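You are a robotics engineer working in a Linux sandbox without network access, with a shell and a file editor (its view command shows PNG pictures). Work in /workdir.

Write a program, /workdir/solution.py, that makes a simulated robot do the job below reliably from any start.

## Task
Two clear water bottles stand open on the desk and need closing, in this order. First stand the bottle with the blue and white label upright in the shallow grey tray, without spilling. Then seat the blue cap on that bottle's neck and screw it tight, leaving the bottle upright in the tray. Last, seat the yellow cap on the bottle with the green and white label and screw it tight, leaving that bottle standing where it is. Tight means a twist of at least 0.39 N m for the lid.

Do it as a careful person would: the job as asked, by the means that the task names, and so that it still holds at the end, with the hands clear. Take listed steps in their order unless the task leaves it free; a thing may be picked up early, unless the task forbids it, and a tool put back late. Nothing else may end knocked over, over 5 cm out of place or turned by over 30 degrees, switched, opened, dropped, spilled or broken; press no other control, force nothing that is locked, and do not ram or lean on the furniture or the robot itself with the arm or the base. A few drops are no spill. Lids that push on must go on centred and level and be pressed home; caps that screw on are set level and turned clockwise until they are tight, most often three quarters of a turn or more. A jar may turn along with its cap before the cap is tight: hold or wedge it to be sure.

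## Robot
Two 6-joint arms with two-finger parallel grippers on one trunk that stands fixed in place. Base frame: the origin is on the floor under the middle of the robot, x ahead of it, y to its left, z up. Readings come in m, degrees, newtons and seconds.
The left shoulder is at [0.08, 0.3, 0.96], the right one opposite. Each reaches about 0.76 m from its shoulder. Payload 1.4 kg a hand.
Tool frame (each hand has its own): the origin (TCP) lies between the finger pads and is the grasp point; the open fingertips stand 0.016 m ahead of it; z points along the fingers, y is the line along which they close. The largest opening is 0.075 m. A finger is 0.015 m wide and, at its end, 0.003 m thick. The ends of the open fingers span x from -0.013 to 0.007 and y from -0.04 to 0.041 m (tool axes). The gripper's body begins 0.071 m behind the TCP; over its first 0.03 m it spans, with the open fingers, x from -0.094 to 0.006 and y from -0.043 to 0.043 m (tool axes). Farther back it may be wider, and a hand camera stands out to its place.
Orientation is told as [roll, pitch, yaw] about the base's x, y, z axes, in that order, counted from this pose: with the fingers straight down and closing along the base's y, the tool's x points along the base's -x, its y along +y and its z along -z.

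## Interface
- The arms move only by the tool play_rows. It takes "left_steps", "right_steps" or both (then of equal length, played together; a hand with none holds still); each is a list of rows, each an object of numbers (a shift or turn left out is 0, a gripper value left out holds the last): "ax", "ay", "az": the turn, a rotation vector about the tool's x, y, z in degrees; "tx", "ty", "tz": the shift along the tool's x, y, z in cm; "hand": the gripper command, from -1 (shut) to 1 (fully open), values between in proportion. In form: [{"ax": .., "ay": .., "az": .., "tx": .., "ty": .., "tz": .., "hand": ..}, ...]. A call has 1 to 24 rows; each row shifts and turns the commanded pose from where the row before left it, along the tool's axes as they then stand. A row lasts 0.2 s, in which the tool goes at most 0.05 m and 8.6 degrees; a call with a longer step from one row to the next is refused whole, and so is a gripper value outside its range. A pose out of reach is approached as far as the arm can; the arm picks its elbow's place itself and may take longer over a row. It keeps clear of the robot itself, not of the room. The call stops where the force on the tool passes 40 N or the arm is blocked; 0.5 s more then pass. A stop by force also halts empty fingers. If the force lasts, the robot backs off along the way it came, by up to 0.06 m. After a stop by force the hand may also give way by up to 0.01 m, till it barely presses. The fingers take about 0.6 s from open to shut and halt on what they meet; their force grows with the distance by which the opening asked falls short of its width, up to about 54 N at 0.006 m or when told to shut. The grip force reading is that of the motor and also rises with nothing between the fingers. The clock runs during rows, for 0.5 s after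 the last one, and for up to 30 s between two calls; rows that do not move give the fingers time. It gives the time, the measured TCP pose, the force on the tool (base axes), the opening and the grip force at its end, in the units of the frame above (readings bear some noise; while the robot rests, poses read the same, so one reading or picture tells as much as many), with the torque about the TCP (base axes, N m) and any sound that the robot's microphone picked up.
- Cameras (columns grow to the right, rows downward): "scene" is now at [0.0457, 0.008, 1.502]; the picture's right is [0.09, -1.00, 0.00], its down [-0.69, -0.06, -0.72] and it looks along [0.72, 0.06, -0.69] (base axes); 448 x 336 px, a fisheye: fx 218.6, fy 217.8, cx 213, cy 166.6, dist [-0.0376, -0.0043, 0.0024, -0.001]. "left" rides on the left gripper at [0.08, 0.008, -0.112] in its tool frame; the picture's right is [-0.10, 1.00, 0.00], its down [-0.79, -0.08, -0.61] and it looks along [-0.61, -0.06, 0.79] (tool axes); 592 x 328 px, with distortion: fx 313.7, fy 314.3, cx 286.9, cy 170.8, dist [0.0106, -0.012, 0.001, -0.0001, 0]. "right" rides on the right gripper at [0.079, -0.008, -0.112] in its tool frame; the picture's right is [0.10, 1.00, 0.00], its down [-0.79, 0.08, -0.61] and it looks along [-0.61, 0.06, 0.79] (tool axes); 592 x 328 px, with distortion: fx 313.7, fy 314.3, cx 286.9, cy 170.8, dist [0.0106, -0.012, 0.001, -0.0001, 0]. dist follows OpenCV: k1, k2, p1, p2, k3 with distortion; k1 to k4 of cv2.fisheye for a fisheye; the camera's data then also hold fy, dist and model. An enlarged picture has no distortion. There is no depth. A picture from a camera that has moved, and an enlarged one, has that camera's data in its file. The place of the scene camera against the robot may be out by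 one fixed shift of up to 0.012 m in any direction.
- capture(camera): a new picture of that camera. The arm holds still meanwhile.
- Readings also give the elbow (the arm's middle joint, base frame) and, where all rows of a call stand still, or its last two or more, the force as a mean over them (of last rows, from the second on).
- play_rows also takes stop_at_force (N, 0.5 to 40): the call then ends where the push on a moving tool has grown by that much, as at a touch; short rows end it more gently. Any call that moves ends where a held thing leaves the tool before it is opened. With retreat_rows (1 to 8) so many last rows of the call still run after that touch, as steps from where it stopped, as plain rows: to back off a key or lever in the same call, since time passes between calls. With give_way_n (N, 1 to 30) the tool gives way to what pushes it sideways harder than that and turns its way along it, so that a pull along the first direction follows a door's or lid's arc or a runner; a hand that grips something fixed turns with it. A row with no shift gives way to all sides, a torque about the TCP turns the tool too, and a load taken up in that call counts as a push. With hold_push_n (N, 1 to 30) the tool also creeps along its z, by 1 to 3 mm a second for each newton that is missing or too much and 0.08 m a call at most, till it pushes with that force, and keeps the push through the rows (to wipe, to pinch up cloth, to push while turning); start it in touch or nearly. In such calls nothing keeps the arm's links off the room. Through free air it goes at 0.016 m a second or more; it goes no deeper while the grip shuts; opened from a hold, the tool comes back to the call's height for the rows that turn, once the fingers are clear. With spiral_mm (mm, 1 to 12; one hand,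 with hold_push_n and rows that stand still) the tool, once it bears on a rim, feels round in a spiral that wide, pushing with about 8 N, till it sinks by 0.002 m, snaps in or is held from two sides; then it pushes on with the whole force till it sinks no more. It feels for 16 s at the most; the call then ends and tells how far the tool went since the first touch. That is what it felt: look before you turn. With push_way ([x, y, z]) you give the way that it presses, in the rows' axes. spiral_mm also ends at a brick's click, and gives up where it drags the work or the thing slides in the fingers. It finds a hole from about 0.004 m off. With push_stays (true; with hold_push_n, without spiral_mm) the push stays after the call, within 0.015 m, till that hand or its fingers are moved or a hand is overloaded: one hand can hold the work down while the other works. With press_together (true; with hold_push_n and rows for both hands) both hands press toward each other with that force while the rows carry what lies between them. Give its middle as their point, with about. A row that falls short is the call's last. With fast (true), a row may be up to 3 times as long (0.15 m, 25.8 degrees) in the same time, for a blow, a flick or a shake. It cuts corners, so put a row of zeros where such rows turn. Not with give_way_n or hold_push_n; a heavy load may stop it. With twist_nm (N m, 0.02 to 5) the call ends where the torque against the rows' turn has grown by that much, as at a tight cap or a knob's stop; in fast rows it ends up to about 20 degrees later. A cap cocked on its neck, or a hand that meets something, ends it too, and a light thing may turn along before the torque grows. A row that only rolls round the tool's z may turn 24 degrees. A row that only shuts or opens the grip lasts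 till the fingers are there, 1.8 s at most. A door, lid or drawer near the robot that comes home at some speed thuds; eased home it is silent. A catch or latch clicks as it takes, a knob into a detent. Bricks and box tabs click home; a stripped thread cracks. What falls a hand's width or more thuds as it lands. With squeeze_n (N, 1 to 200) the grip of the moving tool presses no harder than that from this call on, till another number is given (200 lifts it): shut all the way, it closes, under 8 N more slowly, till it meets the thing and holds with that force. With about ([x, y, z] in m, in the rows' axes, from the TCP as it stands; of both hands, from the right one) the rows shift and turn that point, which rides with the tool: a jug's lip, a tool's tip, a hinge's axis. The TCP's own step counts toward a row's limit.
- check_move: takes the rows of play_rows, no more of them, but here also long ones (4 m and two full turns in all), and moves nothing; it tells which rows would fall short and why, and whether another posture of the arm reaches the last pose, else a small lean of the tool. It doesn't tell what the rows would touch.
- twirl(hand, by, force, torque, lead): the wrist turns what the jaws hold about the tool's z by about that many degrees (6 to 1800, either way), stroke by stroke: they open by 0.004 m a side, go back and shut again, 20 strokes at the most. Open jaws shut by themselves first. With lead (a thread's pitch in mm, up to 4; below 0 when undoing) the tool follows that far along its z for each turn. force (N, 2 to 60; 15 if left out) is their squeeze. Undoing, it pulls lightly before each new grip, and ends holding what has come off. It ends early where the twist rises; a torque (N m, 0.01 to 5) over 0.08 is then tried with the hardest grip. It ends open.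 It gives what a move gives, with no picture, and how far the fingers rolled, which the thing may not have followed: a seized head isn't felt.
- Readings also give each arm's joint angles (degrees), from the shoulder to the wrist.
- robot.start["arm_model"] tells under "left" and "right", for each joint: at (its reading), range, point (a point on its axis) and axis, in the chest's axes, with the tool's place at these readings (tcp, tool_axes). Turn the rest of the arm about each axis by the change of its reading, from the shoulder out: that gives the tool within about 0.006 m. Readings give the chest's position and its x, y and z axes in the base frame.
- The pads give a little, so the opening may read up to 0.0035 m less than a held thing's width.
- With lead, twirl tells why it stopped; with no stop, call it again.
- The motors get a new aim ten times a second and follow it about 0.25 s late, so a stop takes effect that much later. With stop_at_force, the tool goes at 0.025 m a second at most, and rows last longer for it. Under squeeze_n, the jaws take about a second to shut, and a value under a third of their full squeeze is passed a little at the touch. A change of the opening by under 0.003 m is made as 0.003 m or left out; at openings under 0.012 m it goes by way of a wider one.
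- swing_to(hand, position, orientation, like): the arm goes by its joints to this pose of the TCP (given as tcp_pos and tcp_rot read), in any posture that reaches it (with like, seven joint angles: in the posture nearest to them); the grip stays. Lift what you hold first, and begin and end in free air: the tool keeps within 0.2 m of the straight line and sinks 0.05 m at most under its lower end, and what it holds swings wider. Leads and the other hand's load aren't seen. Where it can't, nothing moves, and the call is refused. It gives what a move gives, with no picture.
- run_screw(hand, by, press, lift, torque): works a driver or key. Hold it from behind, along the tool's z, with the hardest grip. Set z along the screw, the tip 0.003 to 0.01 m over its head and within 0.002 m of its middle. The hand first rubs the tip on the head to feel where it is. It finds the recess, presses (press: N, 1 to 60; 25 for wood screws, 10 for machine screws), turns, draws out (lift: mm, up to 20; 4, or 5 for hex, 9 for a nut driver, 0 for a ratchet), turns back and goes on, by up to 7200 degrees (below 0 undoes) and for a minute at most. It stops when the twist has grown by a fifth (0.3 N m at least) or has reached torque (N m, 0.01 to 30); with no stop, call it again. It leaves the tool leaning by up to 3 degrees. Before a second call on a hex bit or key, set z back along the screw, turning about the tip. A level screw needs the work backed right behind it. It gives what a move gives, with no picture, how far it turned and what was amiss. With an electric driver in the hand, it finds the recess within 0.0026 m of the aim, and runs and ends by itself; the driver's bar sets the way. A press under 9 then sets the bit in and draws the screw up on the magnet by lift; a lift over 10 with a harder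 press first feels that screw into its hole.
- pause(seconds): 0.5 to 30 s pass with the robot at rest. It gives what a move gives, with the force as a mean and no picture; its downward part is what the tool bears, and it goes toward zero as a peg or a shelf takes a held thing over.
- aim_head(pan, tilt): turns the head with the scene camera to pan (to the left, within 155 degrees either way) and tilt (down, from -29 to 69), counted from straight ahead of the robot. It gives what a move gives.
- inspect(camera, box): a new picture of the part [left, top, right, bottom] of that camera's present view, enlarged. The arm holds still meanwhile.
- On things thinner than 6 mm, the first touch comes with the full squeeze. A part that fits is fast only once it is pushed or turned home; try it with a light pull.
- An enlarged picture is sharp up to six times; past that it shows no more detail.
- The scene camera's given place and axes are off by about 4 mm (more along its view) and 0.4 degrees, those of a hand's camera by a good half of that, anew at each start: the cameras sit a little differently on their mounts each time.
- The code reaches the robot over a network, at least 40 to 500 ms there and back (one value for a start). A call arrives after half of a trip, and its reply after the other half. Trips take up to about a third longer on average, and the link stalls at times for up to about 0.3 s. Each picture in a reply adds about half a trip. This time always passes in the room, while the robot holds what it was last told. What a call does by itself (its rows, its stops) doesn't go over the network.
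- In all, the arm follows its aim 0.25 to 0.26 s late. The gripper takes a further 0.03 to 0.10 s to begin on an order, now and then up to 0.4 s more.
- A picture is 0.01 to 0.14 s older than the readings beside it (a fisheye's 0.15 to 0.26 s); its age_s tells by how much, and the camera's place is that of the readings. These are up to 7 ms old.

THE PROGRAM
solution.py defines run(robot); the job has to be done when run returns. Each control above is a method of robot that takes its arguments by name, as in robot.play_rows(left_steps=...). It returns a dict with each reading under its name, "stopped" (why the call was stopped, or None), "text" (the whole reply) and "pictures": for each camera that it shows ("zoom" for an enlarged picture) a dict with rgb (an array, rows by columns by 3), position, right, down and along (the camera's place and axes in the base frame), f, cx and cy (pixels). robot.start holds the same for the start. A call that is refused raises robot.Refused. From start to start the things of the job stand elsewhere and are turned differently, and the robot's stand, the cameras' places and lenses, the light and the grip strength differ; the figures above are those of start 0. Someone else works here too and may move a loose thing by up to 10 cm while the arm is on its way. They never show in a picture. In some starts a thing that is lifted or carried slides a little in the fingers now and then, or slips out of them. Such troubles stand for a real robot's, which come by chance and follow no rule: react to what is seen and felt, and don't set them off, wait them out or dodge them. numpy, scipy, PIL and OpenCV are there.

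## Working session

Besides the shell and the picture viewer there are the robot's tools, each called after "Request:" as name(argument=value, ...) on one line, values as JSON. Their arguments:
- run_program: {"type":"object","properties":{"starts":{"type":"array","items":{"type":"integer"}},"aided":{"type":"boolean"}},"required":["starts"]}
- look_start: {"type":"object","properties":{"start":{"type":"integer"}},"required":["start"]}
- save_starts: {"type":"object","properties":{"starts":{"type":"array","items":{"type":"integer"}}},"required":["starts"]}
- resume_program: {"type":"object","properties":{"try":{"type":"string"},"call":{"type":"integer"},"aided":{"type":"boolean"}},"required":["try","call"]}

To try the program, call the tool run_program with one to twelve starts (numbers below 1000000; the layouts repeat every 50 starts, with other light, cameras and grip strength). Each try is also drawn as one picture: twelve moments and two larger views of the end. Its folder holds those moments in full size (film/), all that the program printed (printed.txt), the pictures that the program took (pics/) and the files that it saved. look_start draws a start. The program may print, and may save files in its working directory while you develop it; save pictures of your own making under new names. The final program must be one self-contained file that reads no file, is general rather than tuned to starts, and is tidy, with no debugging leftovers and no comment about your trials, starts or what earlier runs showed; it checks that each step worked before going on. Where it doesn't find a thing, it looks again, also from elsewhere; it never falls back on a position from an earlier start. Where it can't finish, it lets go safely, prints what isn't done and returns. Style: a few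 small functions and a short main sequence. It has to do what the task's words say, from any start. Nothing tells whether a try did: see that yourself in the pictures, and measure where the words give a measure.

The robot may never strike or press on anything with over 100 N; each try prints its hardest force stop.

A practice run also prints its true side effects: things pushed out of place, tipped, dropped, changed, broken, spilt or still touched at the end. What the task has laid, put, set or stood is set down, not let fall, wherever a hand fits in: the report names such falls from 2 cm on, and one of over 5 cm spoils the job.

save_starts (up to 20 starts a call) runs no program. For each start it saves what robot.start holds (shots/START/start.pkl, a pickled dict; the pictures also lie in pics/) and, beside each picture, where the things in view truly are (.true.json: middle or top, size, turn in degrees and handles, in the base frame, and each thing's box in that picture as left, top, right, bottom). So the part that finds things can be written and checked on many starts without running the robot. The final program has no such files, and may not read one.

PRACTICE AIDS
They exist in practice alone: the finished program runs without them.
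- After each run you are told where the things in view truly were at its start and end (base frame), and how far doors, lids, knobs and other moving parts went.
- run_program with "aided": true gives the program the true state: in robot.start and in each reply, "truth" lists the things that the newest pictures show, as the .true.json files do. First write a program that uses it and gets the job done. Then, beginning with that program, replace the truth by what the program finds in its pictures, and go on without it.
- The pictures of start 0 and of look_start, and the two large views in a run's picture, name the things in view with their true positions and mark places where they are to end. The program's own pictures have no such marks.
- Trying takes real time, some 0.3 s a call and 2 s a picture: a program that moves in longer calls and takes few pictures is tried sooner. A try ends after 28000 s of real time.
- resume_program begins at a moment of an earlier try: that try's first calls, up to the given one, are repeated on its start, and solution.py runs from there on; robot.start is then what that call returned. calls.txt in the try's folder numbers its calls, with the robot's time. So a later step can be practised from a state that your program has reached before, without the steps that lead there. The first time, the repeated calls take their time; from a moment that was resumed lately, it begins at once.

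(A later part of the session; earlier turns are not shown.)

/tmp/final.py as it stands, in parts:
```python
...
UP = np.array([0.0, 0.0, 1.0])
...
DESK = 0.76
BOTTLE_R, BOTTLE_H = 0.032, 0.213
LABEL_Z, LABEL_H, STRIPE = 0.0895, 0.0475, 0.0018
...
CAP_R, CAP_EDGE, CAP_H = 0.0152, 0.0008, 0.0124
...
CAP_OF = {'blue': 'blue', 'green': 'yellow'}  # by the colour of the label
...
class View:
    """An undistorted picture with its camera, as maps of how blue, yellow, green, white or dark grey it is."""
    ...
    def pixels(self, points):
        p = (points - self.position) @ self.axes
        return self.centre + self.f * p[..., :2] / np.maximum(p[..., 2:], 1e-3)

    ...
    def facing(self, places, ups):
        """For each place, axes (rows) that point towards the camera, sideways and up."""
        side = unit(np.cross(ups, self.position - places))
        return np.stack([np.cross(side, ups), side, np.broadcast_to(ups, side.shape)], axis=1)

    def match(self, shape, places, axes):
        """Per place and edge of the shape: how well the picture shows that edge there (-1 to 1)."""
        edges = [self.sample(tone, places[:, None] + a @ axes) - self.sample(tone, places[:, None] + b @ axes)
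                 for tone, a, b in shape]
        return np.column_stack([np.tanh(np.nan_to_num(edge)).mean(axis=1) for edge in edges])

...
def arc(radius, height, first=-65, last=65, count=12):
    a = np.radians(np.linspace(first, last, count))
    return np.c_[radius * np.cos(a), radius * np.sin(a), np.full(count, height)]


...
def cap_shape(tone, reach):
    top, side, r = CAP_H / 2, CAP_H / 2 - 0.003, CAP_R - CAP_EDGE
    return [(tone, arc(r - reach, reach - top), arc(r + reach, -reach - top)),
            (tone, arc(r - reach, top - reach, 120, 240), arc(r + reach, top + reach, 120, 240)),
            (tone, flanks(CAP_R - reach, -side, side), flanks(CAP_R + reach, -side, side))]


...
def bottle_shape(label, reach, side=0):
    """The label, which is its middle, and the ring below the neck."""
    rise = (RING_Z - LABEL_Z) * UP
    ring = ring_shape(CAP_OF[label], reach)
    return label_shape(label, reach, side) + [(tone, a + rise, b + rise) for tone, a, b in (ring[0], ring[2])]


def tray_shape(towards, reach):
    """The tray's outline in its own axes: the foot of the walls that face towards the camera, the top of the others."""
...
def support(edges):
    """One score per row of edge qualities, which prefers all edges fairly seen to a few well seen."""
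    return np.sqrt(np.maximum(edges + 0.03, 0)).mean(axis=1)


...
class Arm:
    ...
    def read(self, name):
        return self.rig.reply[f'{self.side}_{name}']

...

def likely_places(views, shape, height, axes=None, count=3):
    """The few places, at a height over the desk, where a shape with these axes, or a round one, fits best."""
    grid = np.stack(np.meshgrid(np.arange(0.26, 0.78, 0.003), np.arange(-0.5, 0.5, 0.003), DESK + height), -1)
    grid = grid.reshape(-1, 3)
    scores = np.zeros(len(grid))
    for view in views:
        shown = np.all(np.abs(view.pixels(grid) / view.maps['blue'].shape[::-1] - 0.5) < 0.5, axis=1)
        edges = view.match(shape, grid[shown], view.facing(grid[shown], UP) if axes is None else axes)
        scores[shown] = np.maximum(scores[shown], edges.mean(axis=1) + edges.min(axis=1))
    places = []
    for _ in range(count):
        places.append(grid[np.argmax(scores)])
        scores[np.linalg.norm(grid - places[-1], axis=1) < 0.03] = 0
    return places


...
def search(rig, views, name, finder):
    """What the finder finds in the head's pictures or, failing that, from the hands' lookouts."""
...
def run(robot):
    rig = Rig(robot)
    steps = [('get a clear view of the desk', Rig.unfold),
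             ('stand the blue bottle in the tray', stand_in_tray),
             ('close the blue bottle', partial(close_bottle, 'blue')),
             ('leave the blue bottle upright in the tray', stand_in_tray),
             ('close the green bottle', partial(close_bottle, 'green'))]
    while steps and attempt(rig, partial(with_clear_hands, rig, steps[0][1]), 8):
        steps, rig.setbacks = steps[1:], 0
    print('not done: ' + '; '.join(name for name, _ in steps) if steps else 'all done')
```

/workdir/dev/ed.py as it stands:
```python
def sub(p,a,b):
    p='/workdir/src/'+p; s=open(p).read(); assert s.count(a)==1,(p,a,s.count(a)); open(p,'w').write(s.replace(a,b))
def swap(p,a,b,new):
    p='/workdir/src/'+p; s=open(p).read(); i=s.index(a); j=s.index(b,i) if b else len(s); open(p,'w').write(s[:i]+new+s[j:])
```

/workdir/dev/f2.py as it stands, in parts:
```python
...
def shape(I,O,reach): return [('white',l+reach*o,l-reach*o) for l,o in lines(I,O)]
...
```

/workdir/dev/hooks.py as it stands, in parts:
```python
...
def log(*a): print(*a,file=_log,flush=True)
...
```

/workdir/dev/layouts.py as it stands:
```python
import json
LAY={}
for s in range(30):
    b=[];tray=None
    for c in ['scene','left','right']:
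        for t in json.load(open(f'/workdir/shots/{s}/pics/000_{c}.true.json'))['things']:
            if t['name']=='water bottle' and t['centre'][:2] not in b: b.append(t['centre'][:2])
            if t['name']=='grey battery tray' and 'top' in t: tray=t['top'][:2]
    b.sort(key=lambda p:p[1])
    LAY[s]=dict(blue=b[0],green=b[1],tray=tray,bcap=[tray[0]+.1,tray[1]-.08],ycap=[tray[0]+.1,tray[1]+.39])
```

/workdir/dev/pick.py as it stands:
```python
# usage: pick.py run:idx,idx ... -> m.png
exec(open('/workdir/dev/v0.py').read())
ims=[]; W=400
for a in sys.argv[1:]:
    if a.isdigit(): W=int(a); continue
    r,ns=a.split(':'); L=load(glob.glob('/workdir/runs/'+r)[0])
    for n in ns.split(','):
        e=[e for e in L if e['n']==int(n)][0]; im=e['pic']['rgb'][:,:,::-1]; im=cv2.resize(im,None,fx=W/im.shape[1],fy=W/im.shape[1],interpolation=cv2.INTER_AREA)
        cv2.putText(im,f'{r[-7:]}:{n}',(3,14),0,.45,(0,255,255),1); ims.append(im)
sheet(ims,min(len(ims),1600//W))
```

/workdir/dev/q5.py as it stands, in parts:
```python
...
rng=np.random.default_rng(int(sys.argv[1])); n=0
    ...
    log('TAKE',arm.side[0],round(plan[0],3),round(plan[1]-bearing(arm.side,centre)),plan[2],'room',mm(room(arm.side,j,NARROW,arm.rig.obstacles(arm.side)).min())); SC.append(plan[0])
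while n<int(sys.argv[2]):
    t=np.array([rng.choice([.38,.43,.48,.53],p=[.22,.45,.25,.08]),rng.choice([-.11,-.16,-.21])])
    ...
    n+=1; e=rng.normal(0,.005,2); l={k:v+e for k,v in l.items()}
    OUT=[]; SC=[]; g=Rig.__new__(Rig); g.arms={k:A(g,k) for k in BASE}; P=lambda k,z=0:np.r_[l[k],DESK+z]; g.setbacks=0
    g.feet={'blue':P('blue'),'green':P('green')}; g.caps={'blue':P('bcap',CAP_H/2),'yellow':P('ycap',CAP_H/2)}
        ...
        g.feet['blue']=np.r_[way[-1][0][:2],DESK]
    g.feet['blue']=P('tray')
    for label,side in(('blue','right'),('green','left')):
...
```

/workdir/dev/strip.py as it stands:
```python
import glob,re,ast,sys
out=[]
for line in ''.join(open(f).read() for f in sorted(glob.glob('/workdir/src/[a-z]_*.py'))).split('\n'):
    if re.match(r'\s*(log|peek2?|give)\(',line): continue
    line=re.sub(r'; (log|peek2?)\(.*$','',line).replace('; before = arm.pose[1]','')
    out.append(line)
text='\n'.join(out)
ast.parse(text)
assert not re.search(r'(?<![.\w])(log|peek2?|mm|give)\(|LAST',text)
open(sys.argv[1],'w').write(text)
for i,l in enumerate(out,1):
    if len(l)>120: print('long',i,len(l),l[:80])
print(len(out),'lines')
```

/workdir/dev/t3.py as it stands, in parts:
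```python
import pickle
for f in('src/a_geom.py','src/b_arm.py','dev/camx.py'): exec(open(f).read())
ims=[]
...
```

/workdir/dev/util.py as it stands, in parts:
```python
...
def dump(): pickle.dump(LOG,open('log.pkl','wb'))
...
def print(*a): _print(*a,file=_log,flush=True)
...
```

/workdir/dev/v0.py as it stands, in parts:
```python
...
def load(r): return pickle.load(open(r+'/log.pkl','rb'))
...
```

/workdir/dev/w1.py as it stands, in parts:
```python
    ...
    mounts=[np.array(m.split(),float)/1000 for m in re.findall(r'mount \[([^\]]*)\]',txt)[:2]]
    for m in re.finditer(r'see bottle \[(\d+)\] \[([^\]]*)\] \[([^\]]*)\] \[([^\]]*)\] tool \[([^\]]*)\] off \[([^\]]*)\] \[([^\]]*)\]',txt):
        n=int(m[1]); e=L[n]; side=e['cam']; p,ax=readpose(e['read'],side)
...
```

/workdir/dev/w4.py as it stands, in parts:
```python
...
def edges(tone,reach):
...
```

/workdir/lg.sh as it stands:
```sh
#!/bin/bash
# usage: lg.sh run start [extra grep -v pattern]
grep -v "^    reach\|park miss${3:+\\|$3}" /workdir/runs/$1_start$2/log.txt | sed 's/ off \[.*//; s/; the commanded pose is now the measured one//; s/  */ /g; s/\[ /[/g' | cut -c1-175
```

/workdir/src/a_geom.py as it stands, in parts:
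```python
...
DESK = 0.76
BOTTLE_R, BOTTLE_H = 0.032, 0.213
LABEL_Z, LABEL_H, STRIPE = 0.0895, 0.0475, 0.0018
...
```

View /workdir/runs/045_start36/film.png

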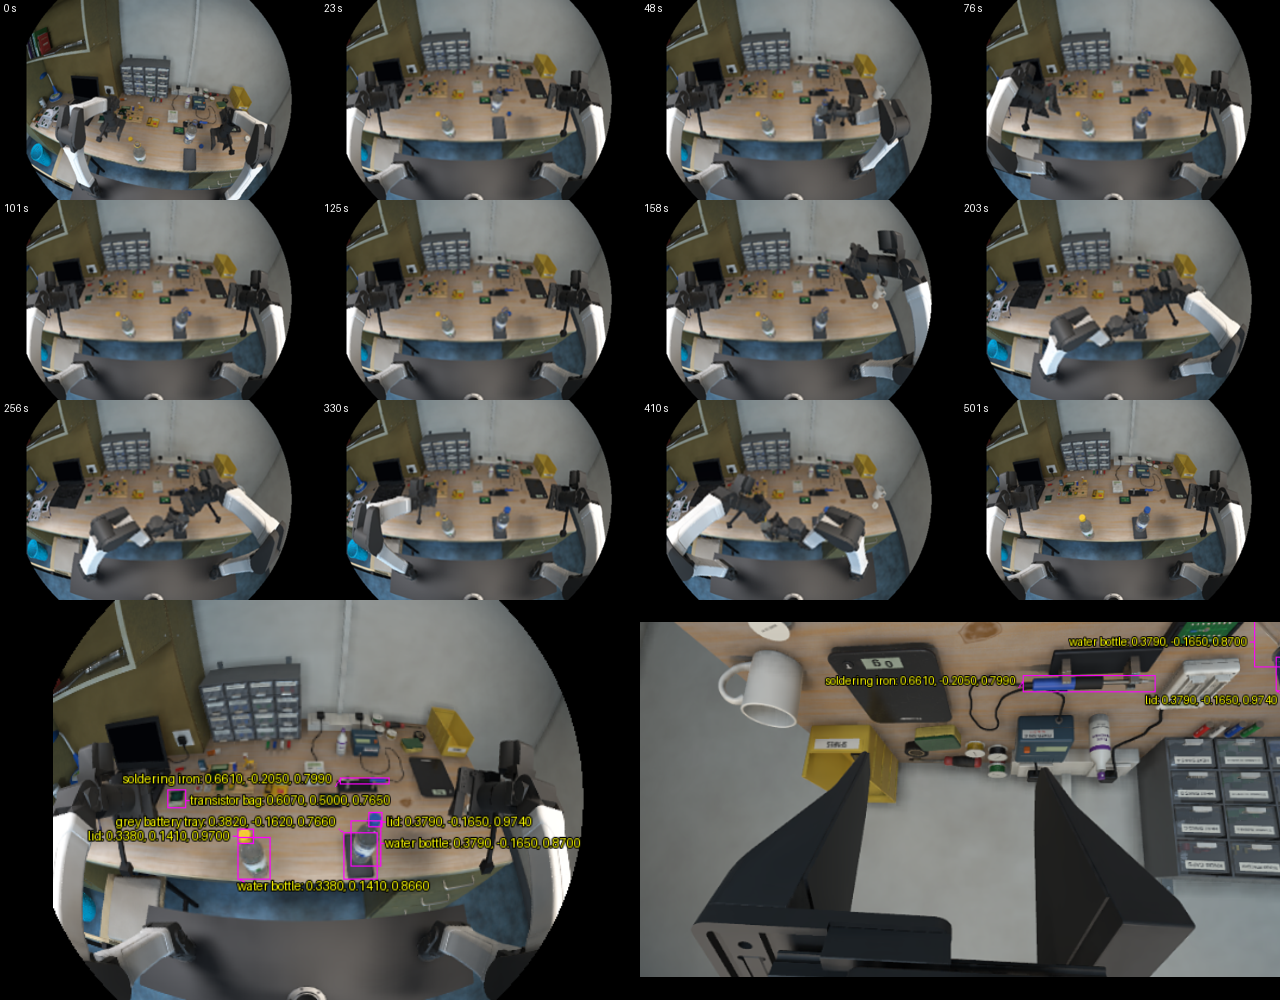

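```bash
cd /workdir && cat > dev/q10.py <<'E'
import glob,re,numpy as np,collections
exec(open('/workdir/dev/layouts.py').read())
more={30:((527,-39),(410,44),(430,-160)),31:((597,-36),(452,128),(430,-210)),32:((534,-62),(431,17),(430,-160)),33:((499,-12),(432,98),(430,-160)),34:((478,14),(391,239),(430,-110)),35:((454,-77),(382,173),(430,-210)),36:((520,-148),(343,133),(380,-160)),37:((548,-75),(418,142),(430,-210)),38:((506,-48),(454,74),(380,-160)),39:((530,-6),(422,33),(430,-160))}
for s,(b,g,t) in more.items():
    t=np.array(t)/1000; LAY[s]=dict(blue=np.array(b)/1000,green=np.array(g)/1000,tray=t,bcap=t+[.1,-.08],ycap=t+[.1,.39])
n=0
for f in sorted(glob.glob('/workdir/runs/0[34]*_start*/log.txt')):
    s=int(re.search(r'start(\d+)',f)[1]); l=LAY.get(s%50); txt=open(f).read()
    if l is None or 'find tray' not in txt: continue
    n+=1; out=[]
    num=lambda x:np.array([float(v) for v in x.split()])
    for key,pat,ok in(('blue','find blue',lambda q:q[0]>.08 and q[1]>.15 and q[3]>.35),('green','find green',lambda q:q[0]>.08 and q[1]>.15 and q[3]>.35),('bcap','find cap blue',lambda q:q.min()>.15 and q.mean()>.38),('ycap','find cap yellow',lambda q:q.min()>.15 and q.mean()>.38),('tray','find tray -?\d+',lambda q:np.sort(q)[2]>.6)):
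        ms=[(num(m[1]),num(re.findall(r'\[([^\]]*)\]',m[0])[-1])) for m in re.finditer(pat+r' \[([^\]]*)\].*',txt)]
        ms=[p for p,q in ms if ok(q)]
        if key=='blue': ms=ms[:1]
        d=[np.linalg.norm(p[:2]-1000*np.array(l[key])) for p in ms]
        if d and max(d)>28: out.append(f'{key} {np.round(d).astype(int).tolist()}')
    if out: print(f[14:-8],*out)
print(n,'runs')
E
python3 dev/q10.py
```

```text
041_start110 bcap [11, 10, 11, 11, 20, 26, 35, 44, 54]
043_start229 green [29, 14, 14, 14, 14]
107 runs/workdir/dev/q10.py:12: SyntaxWarning: invalid escape sequence '\d'
  for key,pat,ok in(('blue','find blue',lambda q:q[0]>.08 and q[1]>.15 and q[3]>.35),('green','find green',lambda q:q[0]>.08 and q[1]>.15 and q[3]>.35),('bcap','find cap blue',lambda q:q.min()>.15 and q.mean()>.38),('ycap','find cap yellow',lambda q:q.min()>.15 and q.mean()>.38),('tray','find tray -?\d+',lambda q:np.sort(q)[2]>.6)):
```

```bash
cd /workdir && ./lg.sh 043 229 "stops so far" | grep "find green\|find blue" | head; python3 - <<'E'
import pickle
L=pickle.load(open('/workdir/runs/043_start229/log.pkl','rb'))
print([(e['n'],e['tag'][-22:]) for e in L[:14]])
E
```

```text
 find blue [555.9 28.9 849.5] [0.4 -0.6] [0.41 0.58 0.39 0.7 0.49]
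 find green [595.1 174. 849.5] [4.4 1.2] [-0. 0.03 0.25 0.27 0.3 ]
 find green [649.4 323.8 849.5] [-1.2 -3. ] [0.03 0.31 0.27 0.23 0.28]
 find green [460.6 90.1 849.5] [5.7 4.8] [0.05 0.06 0.03 0.27 0.53]
 find green [446.4 134.8 849.5] [-2.2 -0.2] [0.27 0.19 0.23 0.55 0.44]
 find blue [379.9 -149.5 849.5] [0.3 -1. ] [0.24 0.45 0.24 0.56 0.29]
 find green [465.3 127. 849.5] [0.3 -0.7] [0.38 0.47 0.23 0.55 0.28]
 find blue [379.9 -150. 849.5] [0.3 -0.7] [0.24 0.46 0.24 0.54 0.29]
 find green [465.3 127. 849.5] [0.3 -0.7] [0.38 0.46 0.23 0.55 0.29]
 find blue [382.4 -153.4 849.5] [0.8 -1.3] [0.24 0.51 0.26 0.78 0.6 ]
[(9, 'ith_clear_hands/unfold'), (10, 'survey/overview/zoom'), (11, 'survey/overview/zoom'), (12, 'survey/overview/zoom'), (13, 'earch/find_bottle/zoom'), (14, 'survey/find_cap/zoom'), (15, 'earch/find_bottle/zoom'), (16, 'earch/find_bottle/zoom'), (17, 'earch/find_bottle/zoom'), (20, 'align/see/zoom'), (21, 'ook_from/overview/zoom'), (22, 'ook_from/overview/zoom'), (23, 'ook_from/overview/zoom'), (24, '_from/find_bottle/zoom')]
```

```bash
cd /workdir && python3 dev/pick.py 043_start229:11,12,13,17,24 320; ./lg.sh 043 229 "stops so far" | head -20
```

```text
mount [4.1 -0.1 -0.5] [0.43]
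mount [-4.1 4.4 5.1] [0.49]
 route left 8 [476.6 476.6 510.9]
 route right 8 [495.1 471.6 471.6]
 find blue [555.9 28.9 849.5] [0.4 -0.6] [0.41 0.58 0.39 0.7 0.49]
 find cap blue [480.2 -228.2 766.2] [0.66 0.88 0.71]
 find green [595.1 174. 849.5] [4.4 1.2] [-0. 0.03 0.25 0.27 0.3 ]
 find green [649.4 323.8 849.5] [-1.2 -3. ] [0.03 0.31 0.27 0.23 0.28]
 find green [460.6 90.1 849.5] [5.7 4.8] [0.05 0.06 0.03 0.27 0.53]
 route left 9 [350.1 298.4 298.4]
 see bottle [20] [-25.9 -4.2 -25.2] [-6.5 -1. ] [-0. 0.12 0.17 0.14 0.22] tool [-164.5 -114.1 338.2]
 find green [446.4 134.8 849.5] [-2.2 -0.2] [0.27 0.19 0.23 0.55 0.44]
 route left 9 [298.4 298.4 350.1]
 find cap yellow [483.3 247.4 766.2] [0.49 0.63 0.57]
 find tray 0 [380.5 -148.1 760. ] [1. -0.002 0. ] [0.96 0.9 0.86 0.94]
 placed [175.5 177.1 0. ]
carry plan 0.0466 right 44.99999999999999 (75, 0.1) [0. 0. 0.]
 route right 25 [396. 59.8 59.8]
 see label [32] [2.1 -7.5 -6. ] [-0.5 2.5] [0.63 0.63 0.63 0.63 0.78 0.16] tool [-8.3 -3.1 94.4]
 see label [34] [-1.6 2.5 1.1] [-0.6 -0.7] [0.68 0.72 0.68 0.72 0.73 0.18] tool [-6.1 1.7 59. ]
```

View /workdir/m.png

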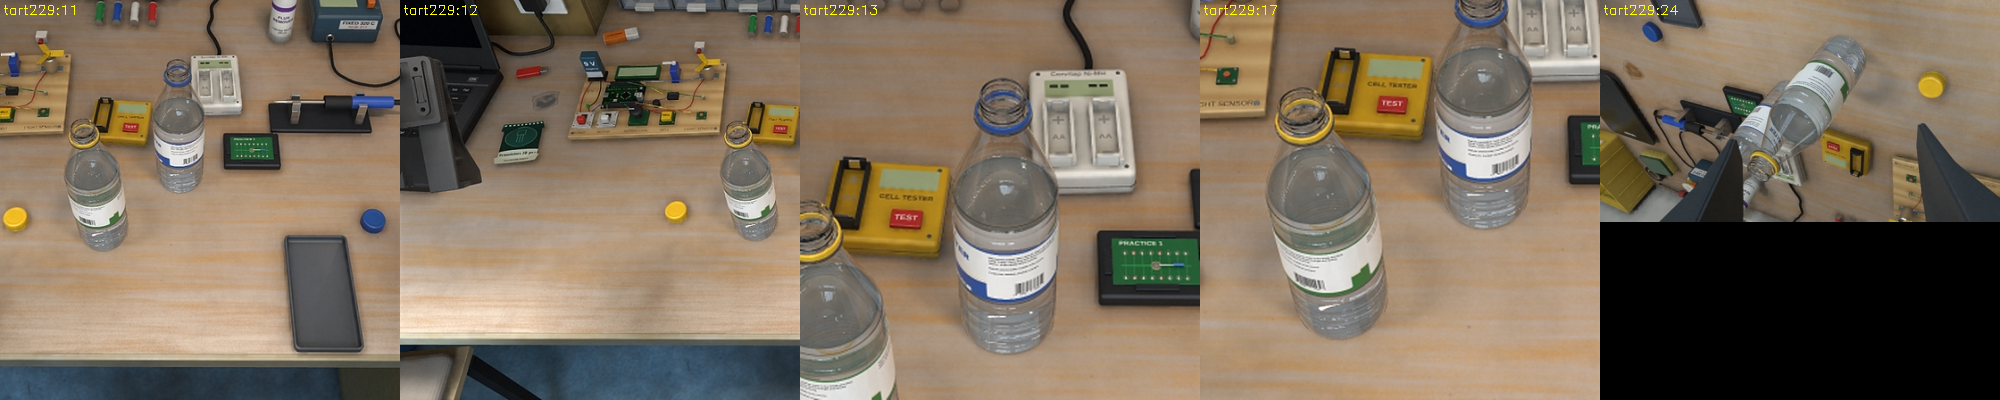

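```bash
cd /workdir && cat > dev/q11.py <<'E'
exec(open('/workdir/dev/v0.py').read())
import re
exec(open('/workdir/dev/q10.py').read().split('n=0')[0])
grid=np.stack(np.meshgrid(np.arange(0.26,0.78,0.003),np.arange(-0.5,0.5,0.003),DESK+LABEL_Z),-1).reshape(-1,3)
res=[]
runs=[r for r in sorted(glob.glob('/workdir/runs/0[34]*_start*')) if int(r[14:17])>=36]
seen=set()
for r in runs[int(sys.argv[1])::2]:
    s=int(re.search(r'start(\d+)',r)[1]); l=LAY.get(s%50)
    if s in seen: continue
    seen.add(s)
    try: L=load(r)
    except Exception: continue
    vs=[View(e['pic']) for e in L if e['tag'].endswith('survey/overview/zoom')][:3]
    if len(vs)<3: continue
    for label in CAP_OF:
        E=[]
        for view in vs:
            shown=np.flatnonzero(np.all(np.abs(view.pixels(grid)/view.maps['blue'].shape[::-1]-.5)<.5,axis=1))
            ax=view.facing(grid[shown],UP)
            e=view.match(bottle_shape(label,.003),grid[shown],ax)
            band=(label,arc(BOTTLE_R,-LABEL_H/2+.0015),arc(BOTTLE_R,-LABEL_H/2-.003))
            e=np.c_[e,view.match([band],grid[shown],ax)]
            keep=e.mean(1)>.02
            E.append((shown[keep],e[keep].astype(np.float16)))
        res.append((s,label,np.array(l[label]),np.concatenate([a for a,b in E]),np.vstack([b for a,b in E])))
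pickle.dump((grid,res),open(f'/tmp/coarse{sys.argv[1]}.pkl','wb'))
E
(OMP_NUM_THREADS=1 python3 -W ignore dev/q11.py 0 & OMP_NUM_THREADS=1 python3 -W ignore dev/q11.py 1; wait)
cat > dev/q12.py <<'E'
import pickle,numpy as np
R=[]
for k in (0,1): grid,r=pickle.load(open(f'/tmp/coarse{k}.pkl','rb')); R+=r
sup=lambda e:np.sqrt(np.maximum(e+.03,0)).mean(1)
for name,f in dict(now=lambda e:e[:,:5].mean(1)+e[:,:5].min(1),support=lambda e:sup(e[:,:5]),mean=lambda e:e[:,:5].mean(1),sup_band=lambda e:sup(e[:,1:]),now_band=lambda e:e[:,1:].mean(1)+e[:,1:].min(1),both=lambda e:sup(e)).items():
    ranks=[];bad=[];marg=[]
    for s,label,t,idx,e in R:
        sc=f(e.astype(float)); P=grid[idx]; d=np.linalg.norm(P[:,:2]-t,axis=1); marg.append(sc[d<.022].max()-sc[d>.04].max())
        for k in range(8):
            i=np.argmax(sc)
            if d[i]<.025: break
            sc[np.linalg.norm(P-P[i],axis=1)<.03]=-9
        ranks.append(k)
        if k: bad.append((s,label,k))
    print(name,len(ranks),np.bincount(ranks),'margin',np.percentile(marg,[0,5,25,50]).round(2),bad[:12])
E
python3 dev/q12.py
```

```text
now 192 [182   3   2   4   0   0   0   1] margin [-0.25 -0.    0.13  0.26] [(21, 'green', 1), (24, 'green', 3), (125, 'green', 3), (74, 'green', 7), (124, 'green', 2), (229, 'green', 3), (30, 'green', 1), (32, 'green', 1), (38, 'green', 2), (125, 'green', 3)]
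support 192 [186   2   4] margin [-0.11  0.03  0.09  0.16] [(24, 'green', 2), (74, 'green', 2), (124, 'green', 2), (229, 'green', 1), (30, 'green', 1), (38, 'green', 2)]
mean 192 [188   1   3] margin [-0.05  0.01  0.07  0.13] [(24, 'green', 2), (74, 'green', 2), (124, 'green', 2), (30, 'green', 1)]
sup_band 192 [185   3   4] margin [-0.12  0.01  0.09  0.16] [(24, 'green', 2), (74, 'green', 2), (124, 'green', 2), (229, 'green', 1), (30, 'green', 1), (38, 'green', 2), (126, 'green', 1)]
now_band 192 [182   4   1   1   3   0   0   1] margin [-0.25 -0.    0.12  0.26] [(21, 'green', 1), (24, 'green', 4), (125, 'green', 4), (74, 'green', 7), (124, 'green', 2), (229, 'green', 1), (30, 'green', 1), (38, 'green', 3), (126, 'green', 1), (125, 'green', 4)]
both 192 [186   6] margin [-0.07  0.02  0.1   0.18] [(24, 'green', 1), (74, 'green', 1), (124, 'green', 1), (30, 'green', 1), (32, 'green', 1), (38, 'green', 1)]
```

```bash
cd /workdir && cat > dev/q13.py <<'E'
exec(open('/workdir/dev/v0.py').read())
import re
exec(open('/workdir/dev/q10.py').read().split('n=0')[0])
G=lambda h:np.stack(np.meshgrid(np.arange(0.26,0.78,0.003),np.arange(-0.5,0.5,0.003),DESK+h),-1).reshape(-1,3)
runs=[r for r in sorted(glob.glob('/workdir/runs/0[34]*_start*')) if int(r[14:17])>=36]
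F=dict(now=lambda e:e.mean(1)+e.min(1),support=support,mean=lambda e:e.mean(1))
import collections; RK=collections.defaultdict(list); seen=set()
for r in runs[int(sys.argv[1])::2]:
    s=int(re.search(r'start(\d+)',r)[1]); l=LAY.get(s%50)
    if s in seen: continue
    seen.add(s)
    try: L=load(r)
    except Exception: continue
    vs=[View(e['pic']) for e in L if e['tag'].endswith('survey/overview/zoom')][:3]
    if len(vs)<3: continue
    for key,shape,h,axes in(('bcap',cap_shape('blue',.003),CAP_H/2,None),('ycap',cap_shape('yellow',.003),CAP_H/2,None),('tray',tray_shape(np.array([-1,1,0]),.004),0,np.eye(3))):
        grid=G(h); P=[];E=[]
        for view in vs:
            shown=np.all(np.abs(view.pixels(grid)/view.maps['blue'].shape[::-1]-.5)<.5,axis=1)
            P.append(grid[shown]); E.append(view.match(shape,grid[shown],view.facing(grid[shown],UP) if axes is None else axes))
        P=np.vstack(P);E=np.vstack(E); d=np.linalg.norm(P[:,:2]-l[key],axis=1)
        for name,f in F.items():
            sc=f(E)
            for k in range(6):
                i=np.argmax(sc)
                if d[i]<.028: break
                sc[np.linalg.norm(P-P[i],axis=1)<.03]=-9
            if k: RK[key,name].append((s,k))
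for k,v in sorted(RK.items()): print(k,v)
E
(OMP_NUM_THREADS=1 python3 -W ignore dev/q13.py 0 >/tmp/a.txt & OMP_NUM_THREADS=1 python3 -W ignore dev/q13.py 1 >/tmp/b.txt; wait); cat /tmp/a.txt /tmp/b.txt
```

```text
('ycap', 'mean') [(21, 5)]
('ycap', 'now') [(21, 5)]
('ycap', 'support') [(21, 5)]
('ycap', 'mean') [(21, 5), (12, 5), (71, 5), (112, 5), (31, 5), (37, 5)]
('ycap', 'now') [(21, 5), (12, 5), (71, 4), (112, 5), (31, 5), (37, 5)]
('ycap', 'support') [(21, 5), (12, 5), (71, 4), (112, 5), (31, 5), (37, 5)]
```

```bash
cd /workdir && python3 - <<'E'
exec(open('/workdir/dev/ed.py').read())
sub('f_find.py','edges.mean(axis=1) + edges.min(axis=1))','support(edges))')
sub('f_find.py','axes=None, count=3)','axes=None, count=4)')
sub('j_main.py',"""partial(close_bottle, 'green'))]""","""partial(close_bottle, 'green')),
             ('leave both bottles standing', stand_in_tray)]""")
E
python3 dev/strip.py /tmp/final.py; python3 -m pyflakes /tmp/final.py 2>&1 | head; python3 - <<'E'
import ast,re,collections
t=open('/tmp/final.py').read(); tree=ast.parse(t)
names=collections.Counter(re.findall(r'[A-Za-z_]\w*',t))
defs=[n.name for n in ast.walk(tree) if isinstance(n,(ast.FunctionDef,ast.ClassDef))]
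consts=[x.id for n in tree.body if isinstance(n,ast.Assign) for x in ast.walk(n.targets[0]) if isinstance(x,ast.Name)]
print('unused',[n for n in defs+consts if names[n]<2]); print('dups',[n for n,c in collections.Counter(defs+consts).items() if c>1])
for f in ast.walk(tree):
    if isinstance(f,ast.FunctionDef):
        st={x.id for x in ast.walk(f) if isinstance(x,ast.Name) and isinstance(x.ctx,ast.Store)}|{a.arg for a in f.args.args}
        ld={x.id for x in ast.walk(f) if isinstance(x,ast.Name) and isinstance(x.ctx,ast.Load)}
        if st-ld-{'_'}: print(f.name,st-ld-{'_'})
print(len(defs),'functions; longest',sorted(((f.end_lineno-f.lineno+1,f.name) for f in ast.walk(tree) if isinstance(f,ast.FunctionDef)))[-5:])
E
grep -n "#" /tmp/final.py | grep -v "^[0-9]*:# ---" | cut -c1-170
```

```text
1210 lines
python3.13: No module named pyflakes
unused ['BOTTLE_H']
dups ['__init__', 'poses']
133 functions; longest [(18, 'take_cap'), (19, 'play'), (19, 'stand_in_tray'), (20, 'close_bottle'), (21, 'seat')]
18:# Sizes of the things (m); heights on a bottle count from its foot.
25:CAP_OF = {'blue': 'blue', 'green': 'yellow'}  # by the colour of the label
79:# Balls (x, y, z, radius in the tool frame) that cover the hand with its camera, and one shut finger.
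87:BEAM_X, BEAM_Z, BEAM_R = 0.06, 0.82, 0.098  # a cylinder along y that covers the robot's own body
88:WIDE, NARROW = 0.075, 0.046  # openings for a bottle and for a cap
89:TIGHTEST = -0.005  # the least clearance that will do, since the balls are a little larger than what they cover
90:HOPELESS = -0.5  # a merit below this will not do
91:BERTH = 0.1  # nearer to an obstacle than this, a way is worth a detour
209:COARSE, MEDIUM = (0.003, 0.0015, 0.0008), (0.002, 0.0012, 0.0008)  # how far off an edge the three rounds of a fit look
259:# A shape is a list of edges (tone, points just inside, points just outside), `reach` off the true edge.
260:# Round shapes are told in the axes that face the camera.
336:# Per kind of round thing: its shape, the radius that a picture of it takes in, how finely it is fitted,
337:# how its edges are scored and the least quality that counts as seeing it.
395:STIFFNESS = np.array([80, 80, 100, 10, 10, 10]) / np.degrees(1) ** 2  # N m per square degree
396:FRICTION = np.array([0.15, 0.6, 0.4, 0.4, 0.3, 0.25])  # degrees by which each joint trails
397:STRETCHED = FORE_BEND + 15  # an elbow nearer to straight than this makes the reckoned force unsteady
412:        self.sense, self.trim = np.zeros(6), np.zeros(6)  # per joint: the way it last moved, its learnt lag
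414:        self.around = None  # what its fingers are round: 'bottle' or 'cap'
415:        self.cap_from = None  # the colour of the cap that it holds, the place it took it from and its lean there
420:        self.weight = 0.0  # borne by the hand (N); below zero it presses down
533:            p, axes = self.command  # rows are relative, so each stop leaves an error; an absolute move ends it
582:        self.mounts = {}  # per hand: its camera's place and axes in the tool frame
587:        self.setbacks = 0  # tries that the present step has taken
728:HOLDS = [(75, 0.1), (80, 0.11), (85, 0.12), (90, 0.13)]  # lean of the hand and height of its grip
730:ASKANCE = 45  # degrees between hand and arm, which shorten the bottle's lever on the soft wrist
732:LEG = 4  # poses, a centimetre apart, between two looks at a carried bottle
733:BESIDE = BOTTLE_R + 0.015  # this far off the tray, a bottle can be set on the desk
904:LEAN = 35  # of the hand that screws
1000:STROKE, TWIST, HOLD_DOWN = 50, 0.6, 4.0  # degrees, N m, N
1001:ON_RIM, DOWN, SHUT = 0.0205, 0.0165, 0.012  # the cap's middle over the ring's: on the rim, at most seated and shut
1002:TOO_FAR = {'blue': 0.0, 'yellow': 0.007}  # the pale ring looks smaller than it is, and so farther off
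1135:            arm.rig.arms[OTHER[arm.side]].bear(-HOLD_DOWN)  # the stop has ended its push
```

```bash
cd /workdir && python3 - <<'E'
exec(open('/workdir/dev/ed.py').read())
sub('a_geom.py','BOTTLE_R, BOTTLE_H = 0.032, 0.213','BOTTLE_R = 0.032')
s=open('dev/q5.py').read()
a=s.index('while n<'); b=s.index('    OUT=[]; SC=[]')
s=s[:a]+'''exec(open('/workdir/dev/q10.py').read().split('n=0')[0])
for s,l in list(LAY.items())*int(sys.argv[2]):
    n=s; e=rng.normal(0,.007,2); l={k:np.array(v)+e+rng.normal(0,.0025,2) for k,v in l.items()}
'''+s[b:].replace("g.feet['blue']=P('tray')","g.feet['blue']=P('tray')+np.r_[rng.normal(0,[.005,.003]),0]").replace('<.005','<0')
open('dev/q14.py','w').write(s)
E
(OMP_NUM_THREADS=1 timeout 560 python3 -W ignore dev/q14.py 1 4 >/tmp/a.txt 2>&1 & OMP_NUM_THREADS=1 timeout 560 python3 -W ignore dev/q14.py 2 4 >/tmp/b.txt 2>&1; wait); cat /tmp/a.txt /tmp/b.txt | cut -c1-250
```

```text
0 {'blue': [610, 90], 'green': [535, 283], 'tray': [531, -153]} 
     0.045 right 40 45 (75, 0.1)  [0 0 0] | 0.0427 0 0 (90, 0.13) | TAKE r 0.029 45 35 room 34 | 0.0419 0 5 (90, 0.13) | TAKE l -0.006 50 35 room 2
0 {'blue': [604, 97], 'green': [524, 282], 'tray': [524, -149]} 
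     0.045 right 40 45 (75, 0.1)  [0 0 0] | 0.0427 0 0 (90, 0.13) | TAKE r 0.031 40 35 room 35 | 0.0424 0 5 (90, 0.13) | TAKE l -0.004 55 35 room 6
4 {'blue': [633, 154], 'green': [508, 334], 'tray': [478, -107]} 
     0.0416 left 45 45 (75, 0.1) HALF [-39 -65 124] [0 0 0] | 0.0466 right 45 45 (75, 0.1)  [0 0 0] | 0.0428 0 0 (90, 0.13) | TAKE r 0.016 35 35 room 19 | close plan -1.1749 -20 0 (75, 0.1) | there is no room to close the green bottle | TAKE l 0.006 
0 {'blue': [610, 92], 'green': [531, 283], 'tray': [533, -154]} 
     0.0449 right 40 45 (75, 0.1)  [0 0 0] | 0.0427 0 0 (90, 0.13) | TAKE r 0.022 40 35 room 26 | 0.0421 0 5 (90, 0.13) | TAKE l -0.003 50 35 room 5
0 {'blue': [617, 94], 'green': [543, 278], 'tray': [538, -154]} 
     0.0438 right 40 45 (80, 0.11)  [0 0 0] | 0.0427 0 0 (90, 0.13) | TAKE r 0.036 35 35 room 40 | 0.0417 0 5 (90, 0.13) | TAKE l -0.011 50 35 room -1
0 {'blue': [607, 78], 'green': [536, 275], 'tray': [531, -162]} 
     0.0462 right 45 45 (75, 0.1)  [0 0 0] | 0.0427 0 0 (90, 0.13) | TAKE r 0.028 45 35 room 33 | 0.0423 0 5 (90, 0.13) | TAKE l -0.005 50 35 room 4
4 {'blue': [649, 148], 'green': [523, 328], 'tray': [496, -108]} 
     0.0404 left 45 45 (75, 0.1) HALF [-38 -64 124] [0 0 0] | 0.0454 right 45 45 (80, 0.11)  [0 0 0] | 0.0427 0 0 (90, 0.13) | TAKE r 0.024 35 35 room 28 | close plan -1.1741 -20 0 (75, 0.1) | there is no room to close the green bottle | TAKE l 0.012
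0 {'blue': [599, 82], 'green': [526, 275], 'tray': [526, -165]} 
     0.0466 right 45 45 (75, 0.1)  [0 0 0] | 0.0427 0 0 (90, 0.13) | TAKE r 0.028 45 35 room 33 | 0.0426 0 5 (90, 0.13) | TAKE l -0.001 50 35 room 7
0 {'blue': [604, 93], 'green': [532, 281], 'tray': [527, -154]} 
     0.0454 right 45 45 (80, 0.11)  [0 0 0] | 0.0427 0 0 (90, 0.13) | TAKE r 0.024 45 35 room 29 | 0.0421 0 5 (90, 0.13) | TAKE l -0.003 50 35 room 5
```

```bash
cd /workdir && cat > dev/q15.py <<'E'
exec(open('/workdir/dev/v0.py').read())
import re
for r in sorted(glob.glob('/workdir/runs/0[34]*_start*')):
    s=int(re.search(r'start(\d+)',r)[1])
    if s%50 not in(4,0,7,8) or int(r[14:17])<35: continue
    txt=open(r+'/log.txt').read().split('\n')
    i=[k for k,l in enumerate(txt) if l.startswith('close plan')]
    if len(i)<2: continue
    t=txt[i[-1]:]; w=[k for k,l in enumerate(t) if l.startswith('  width')]
    if not w: continue
    lab=[l for l in t[:w[0]] if 'see label' in l or 'see bottle' in l]
    g=[l for l in txt if 'find green' in l][-1]
    L=load(r); n=int(re.search(r'\[(\d+)\]',lab[-1])[1]); nxt=[e for e in L if e['n']>n+1][0]
    print(r[14:],t[0][11:],g[13:33],'| elbow',nxt['read']['right_joint angles'][3],'pitch',nxt['read']['right_joint angles'][4],'|',re.sub(' +',' ',lab[-1][lab[-1].index('off'):]),'|',re.sub(' +',' ',t[w[0]]))
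E
python3 dev/q15.py | cut -c1-220
```

```text
035_start50 0.0426 0 5 (90, 0.13) [518.7 275.3 849.5]  | elbow 59.8 pitch -41.6 | off [ 4.5 -2. -16.3] [ 0. 1.8 -0. ] |  width 0.0586 miss [0.2 0.7 0.1]
035_start54 0.03 -10 0 (90, 0.13) [507.  330.8 849.5]  | elbow 28.9 pitch -22.2 | off [-4. 9.7 5.9] [ 0.3 -2.7 -1. ] |  width 0.06 miss [0. 0.4 1.3]
037_start107 0.0426 0 5 (90, 0.13) [457.2 321.4 849.5]  | elbow 50.7 pitch -32.4 | off [-11.4 -0. 15.1] [-0.5 -2.4 1.8] |  width 0.0598 miss [ 1. -0.7 -0.1]
037_start50 0.0426 0 5 (90, 0.13) [518.6 275.4 849.5]  | elbow 59.1 pitch -42.8 | off [ 4.6 -3.2 -15.9] [ 0. 2.3 -0.2] |  width 0.0584 miss [-0.3 0. -0.1]
038_start107 0.0426 0 5 (90, 0.13) [457.2 321.4 849.5]  | elbow 49.8 pitch -31.8 | off [-12.2 -0.1 14.3] [-0.4 -2.7 1.3] |  width 0.0598 miss [ 1.1 -1.9 -1.3]
038_start154 0.0308 -10 0 (90, 0.13) [511.6 326.8 849.5]  | elbow 29.8 pitch -22.4 | off [1.1 5.1 5.2] [ 0.3 -2.5 -1.2] |  width 0.06 miss [-1.6 0.7 -2.9]
038_start8 0.0427 0 0 (90, 0.13) [426.1 277.9 849.5]  | elbow 86.4 pitch -55.3 | off [ 15.4 2.1 -17.9] [ 0.8 1.5 -3.3] |  width 0.0601 miss [-0.2 0.2 -2.2]
040_start58 0.0427 0 0 (90, 0.13) [419.7 275.7 849.5]  | elbow 88.6 pitch -58.3 | off [-16.8 8. -17.9] [ 0.8 2. -3.2] |  width 0.0584 miss [-1.2 0.3 0.7]
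041_start104 0.0336 -10 0 (90, 0.13) [505.  328.3 849.5]  | elbow 30.0 pitch -20.3 | off [-4.4 7.2 5.6] [ 0.3 -3.1 -1. ] |  width 0.0603 miss [-0.4 0.4 0.6]
042_start100 0.0428 0 20 (90, 0.13) [528.1 262.7 849.5]  | elbow 52.9 pitch -41.0 | off [ 12.4 -16. -12.6] [ 0. 4.1 -0. ] |  width 0.0596 miss [-0.5 -0.5 -0. ]
042_start150 0.0422 0 5 (90, 0.13) [534.2 278.7 849.5]  | elbow 59.2 pitch -42.7 | off [ 19.6 0.8 -14.8] [ 0.4 2.1 -1.4] |  width 0.0589 miss [ 0.3 -0.5 -0.5]
042_start200 0.0426 0 5 (90, 0.13) [527.7 274.9 849.5]  | elbow 58.7 pitch -41.7 | off [ 12.5 -2.7 -15.8] [ 0.4 1.7 -1.7] |  width 0.0589 miss [-0.8 -0. 0.2]
043_start108 0.0427 0 0 (90, 0.13) [429.2 278.1 849.5]  | elbow 86.7 pitch -60.1 | off [ 16.9 0.2 -17.1] [ 0.7 3.6 -2.7] |  width 0.0598 miss [-0.4 0.4 0.4]
043_start157 0.0421 0 5 (90, 0.13) [466.1 329.8 849.5]  | elbow 49.7 pitch -33.7 | off [-1.6 5.7 15.7] [-0.2 -1.8 0.7] |  width 0.0601 miss [ 0. -1. -1.7]
043_start204 0.0399 -10 0 (90, 0.13) [491.1 326.4 849.5]  | elbow 27.0 pitch -24.6 | off [-19.1 2.1 9.2] [-0. 0.4 0.1] |  width 0.0601 miss [-0.2 0.1 0. ]
043_start250 0.0421 0 5 (90, 0.13) [530.9 283.1 849.5]  | elbow 58.8 pitch -44.1 | off [ 16.9 4.2 -15.5] [ 0.4 2.2 -1.5] |  width 0.0588 miss [-1.3 0. -0.3]
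044_start150 0.0422 0 5 (90, 0.13) [534.2 278.8 849.5]  | elbow 58.5 pitch -41.8 | off [ 20.5 -0.2 -16.1] [ 0.3 1.5 -1.3] |  width 0.0589 miss [-1.1 0.8 -2. ]
044_start204 0.0399 -10 0 (90, 0.13) [491.1 326.2 849.5]  | elbow 29.0 pitch -24.8 | off [-20.7 3.1 9.2] [-0. 0.4 0. ] |  width 0.0598 miss [0.1 1.3 3.6]
044_start250 0.0421 0 5 (90, 0.13) [530.6 282.7 849.5]  | elbow 58.6 pitch -43.1 | off [ 15.9 5. -15.8] [ 0.5 1.8 -1.9] |  width 0.0584 miss [-1.1 0.1 -0.3]
044_start254 0.0287 -10 0 (90, 0.13) [511.7 328.5 849.5]  | elbow 26.5 pitch -20.6 | off [1.5 6.4 7.5] [ 0.2 -1.2 -0.8] |  width 0.0602 miss [-0.8 0.2 -0.3]
```

```bash
cd /workdir; ls; ls src; wc -l src/*; cat mk.sh
```

```text
dev
lay.py
lg.sh
m.png
m1.png
mk.sh
pics
runs
shots
sm.sh
solution.py
src
src_old1
src_old2
src_old3
src_old4
src_old5
src_old6
src_old7
src_old8
start0
a_geom.py
b_arm.py
c_see.py
d_move.py
e_rig.py
f_find.py
g_bottle.py
h_cap.py
i_close.py
j_main.py
   69 src/a_geom.py
  136 src/b_arm.py
  186 src/c_see.py
  185 src/d_move.py
   61 src/e_rig.py
   95 src/f_find.py
  180 src/g_bottle.py
   99 src/h_cap.py
  169 src/i_close.py
   50 src/j_main.py
 1230 total
#!/bin/bash
cd /workdir; cat src/[a-z]_*.py dev/hooks.py "$@" > solution.py; python3 -c "import ast;ast.parse(open('solution.py').read())"
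```

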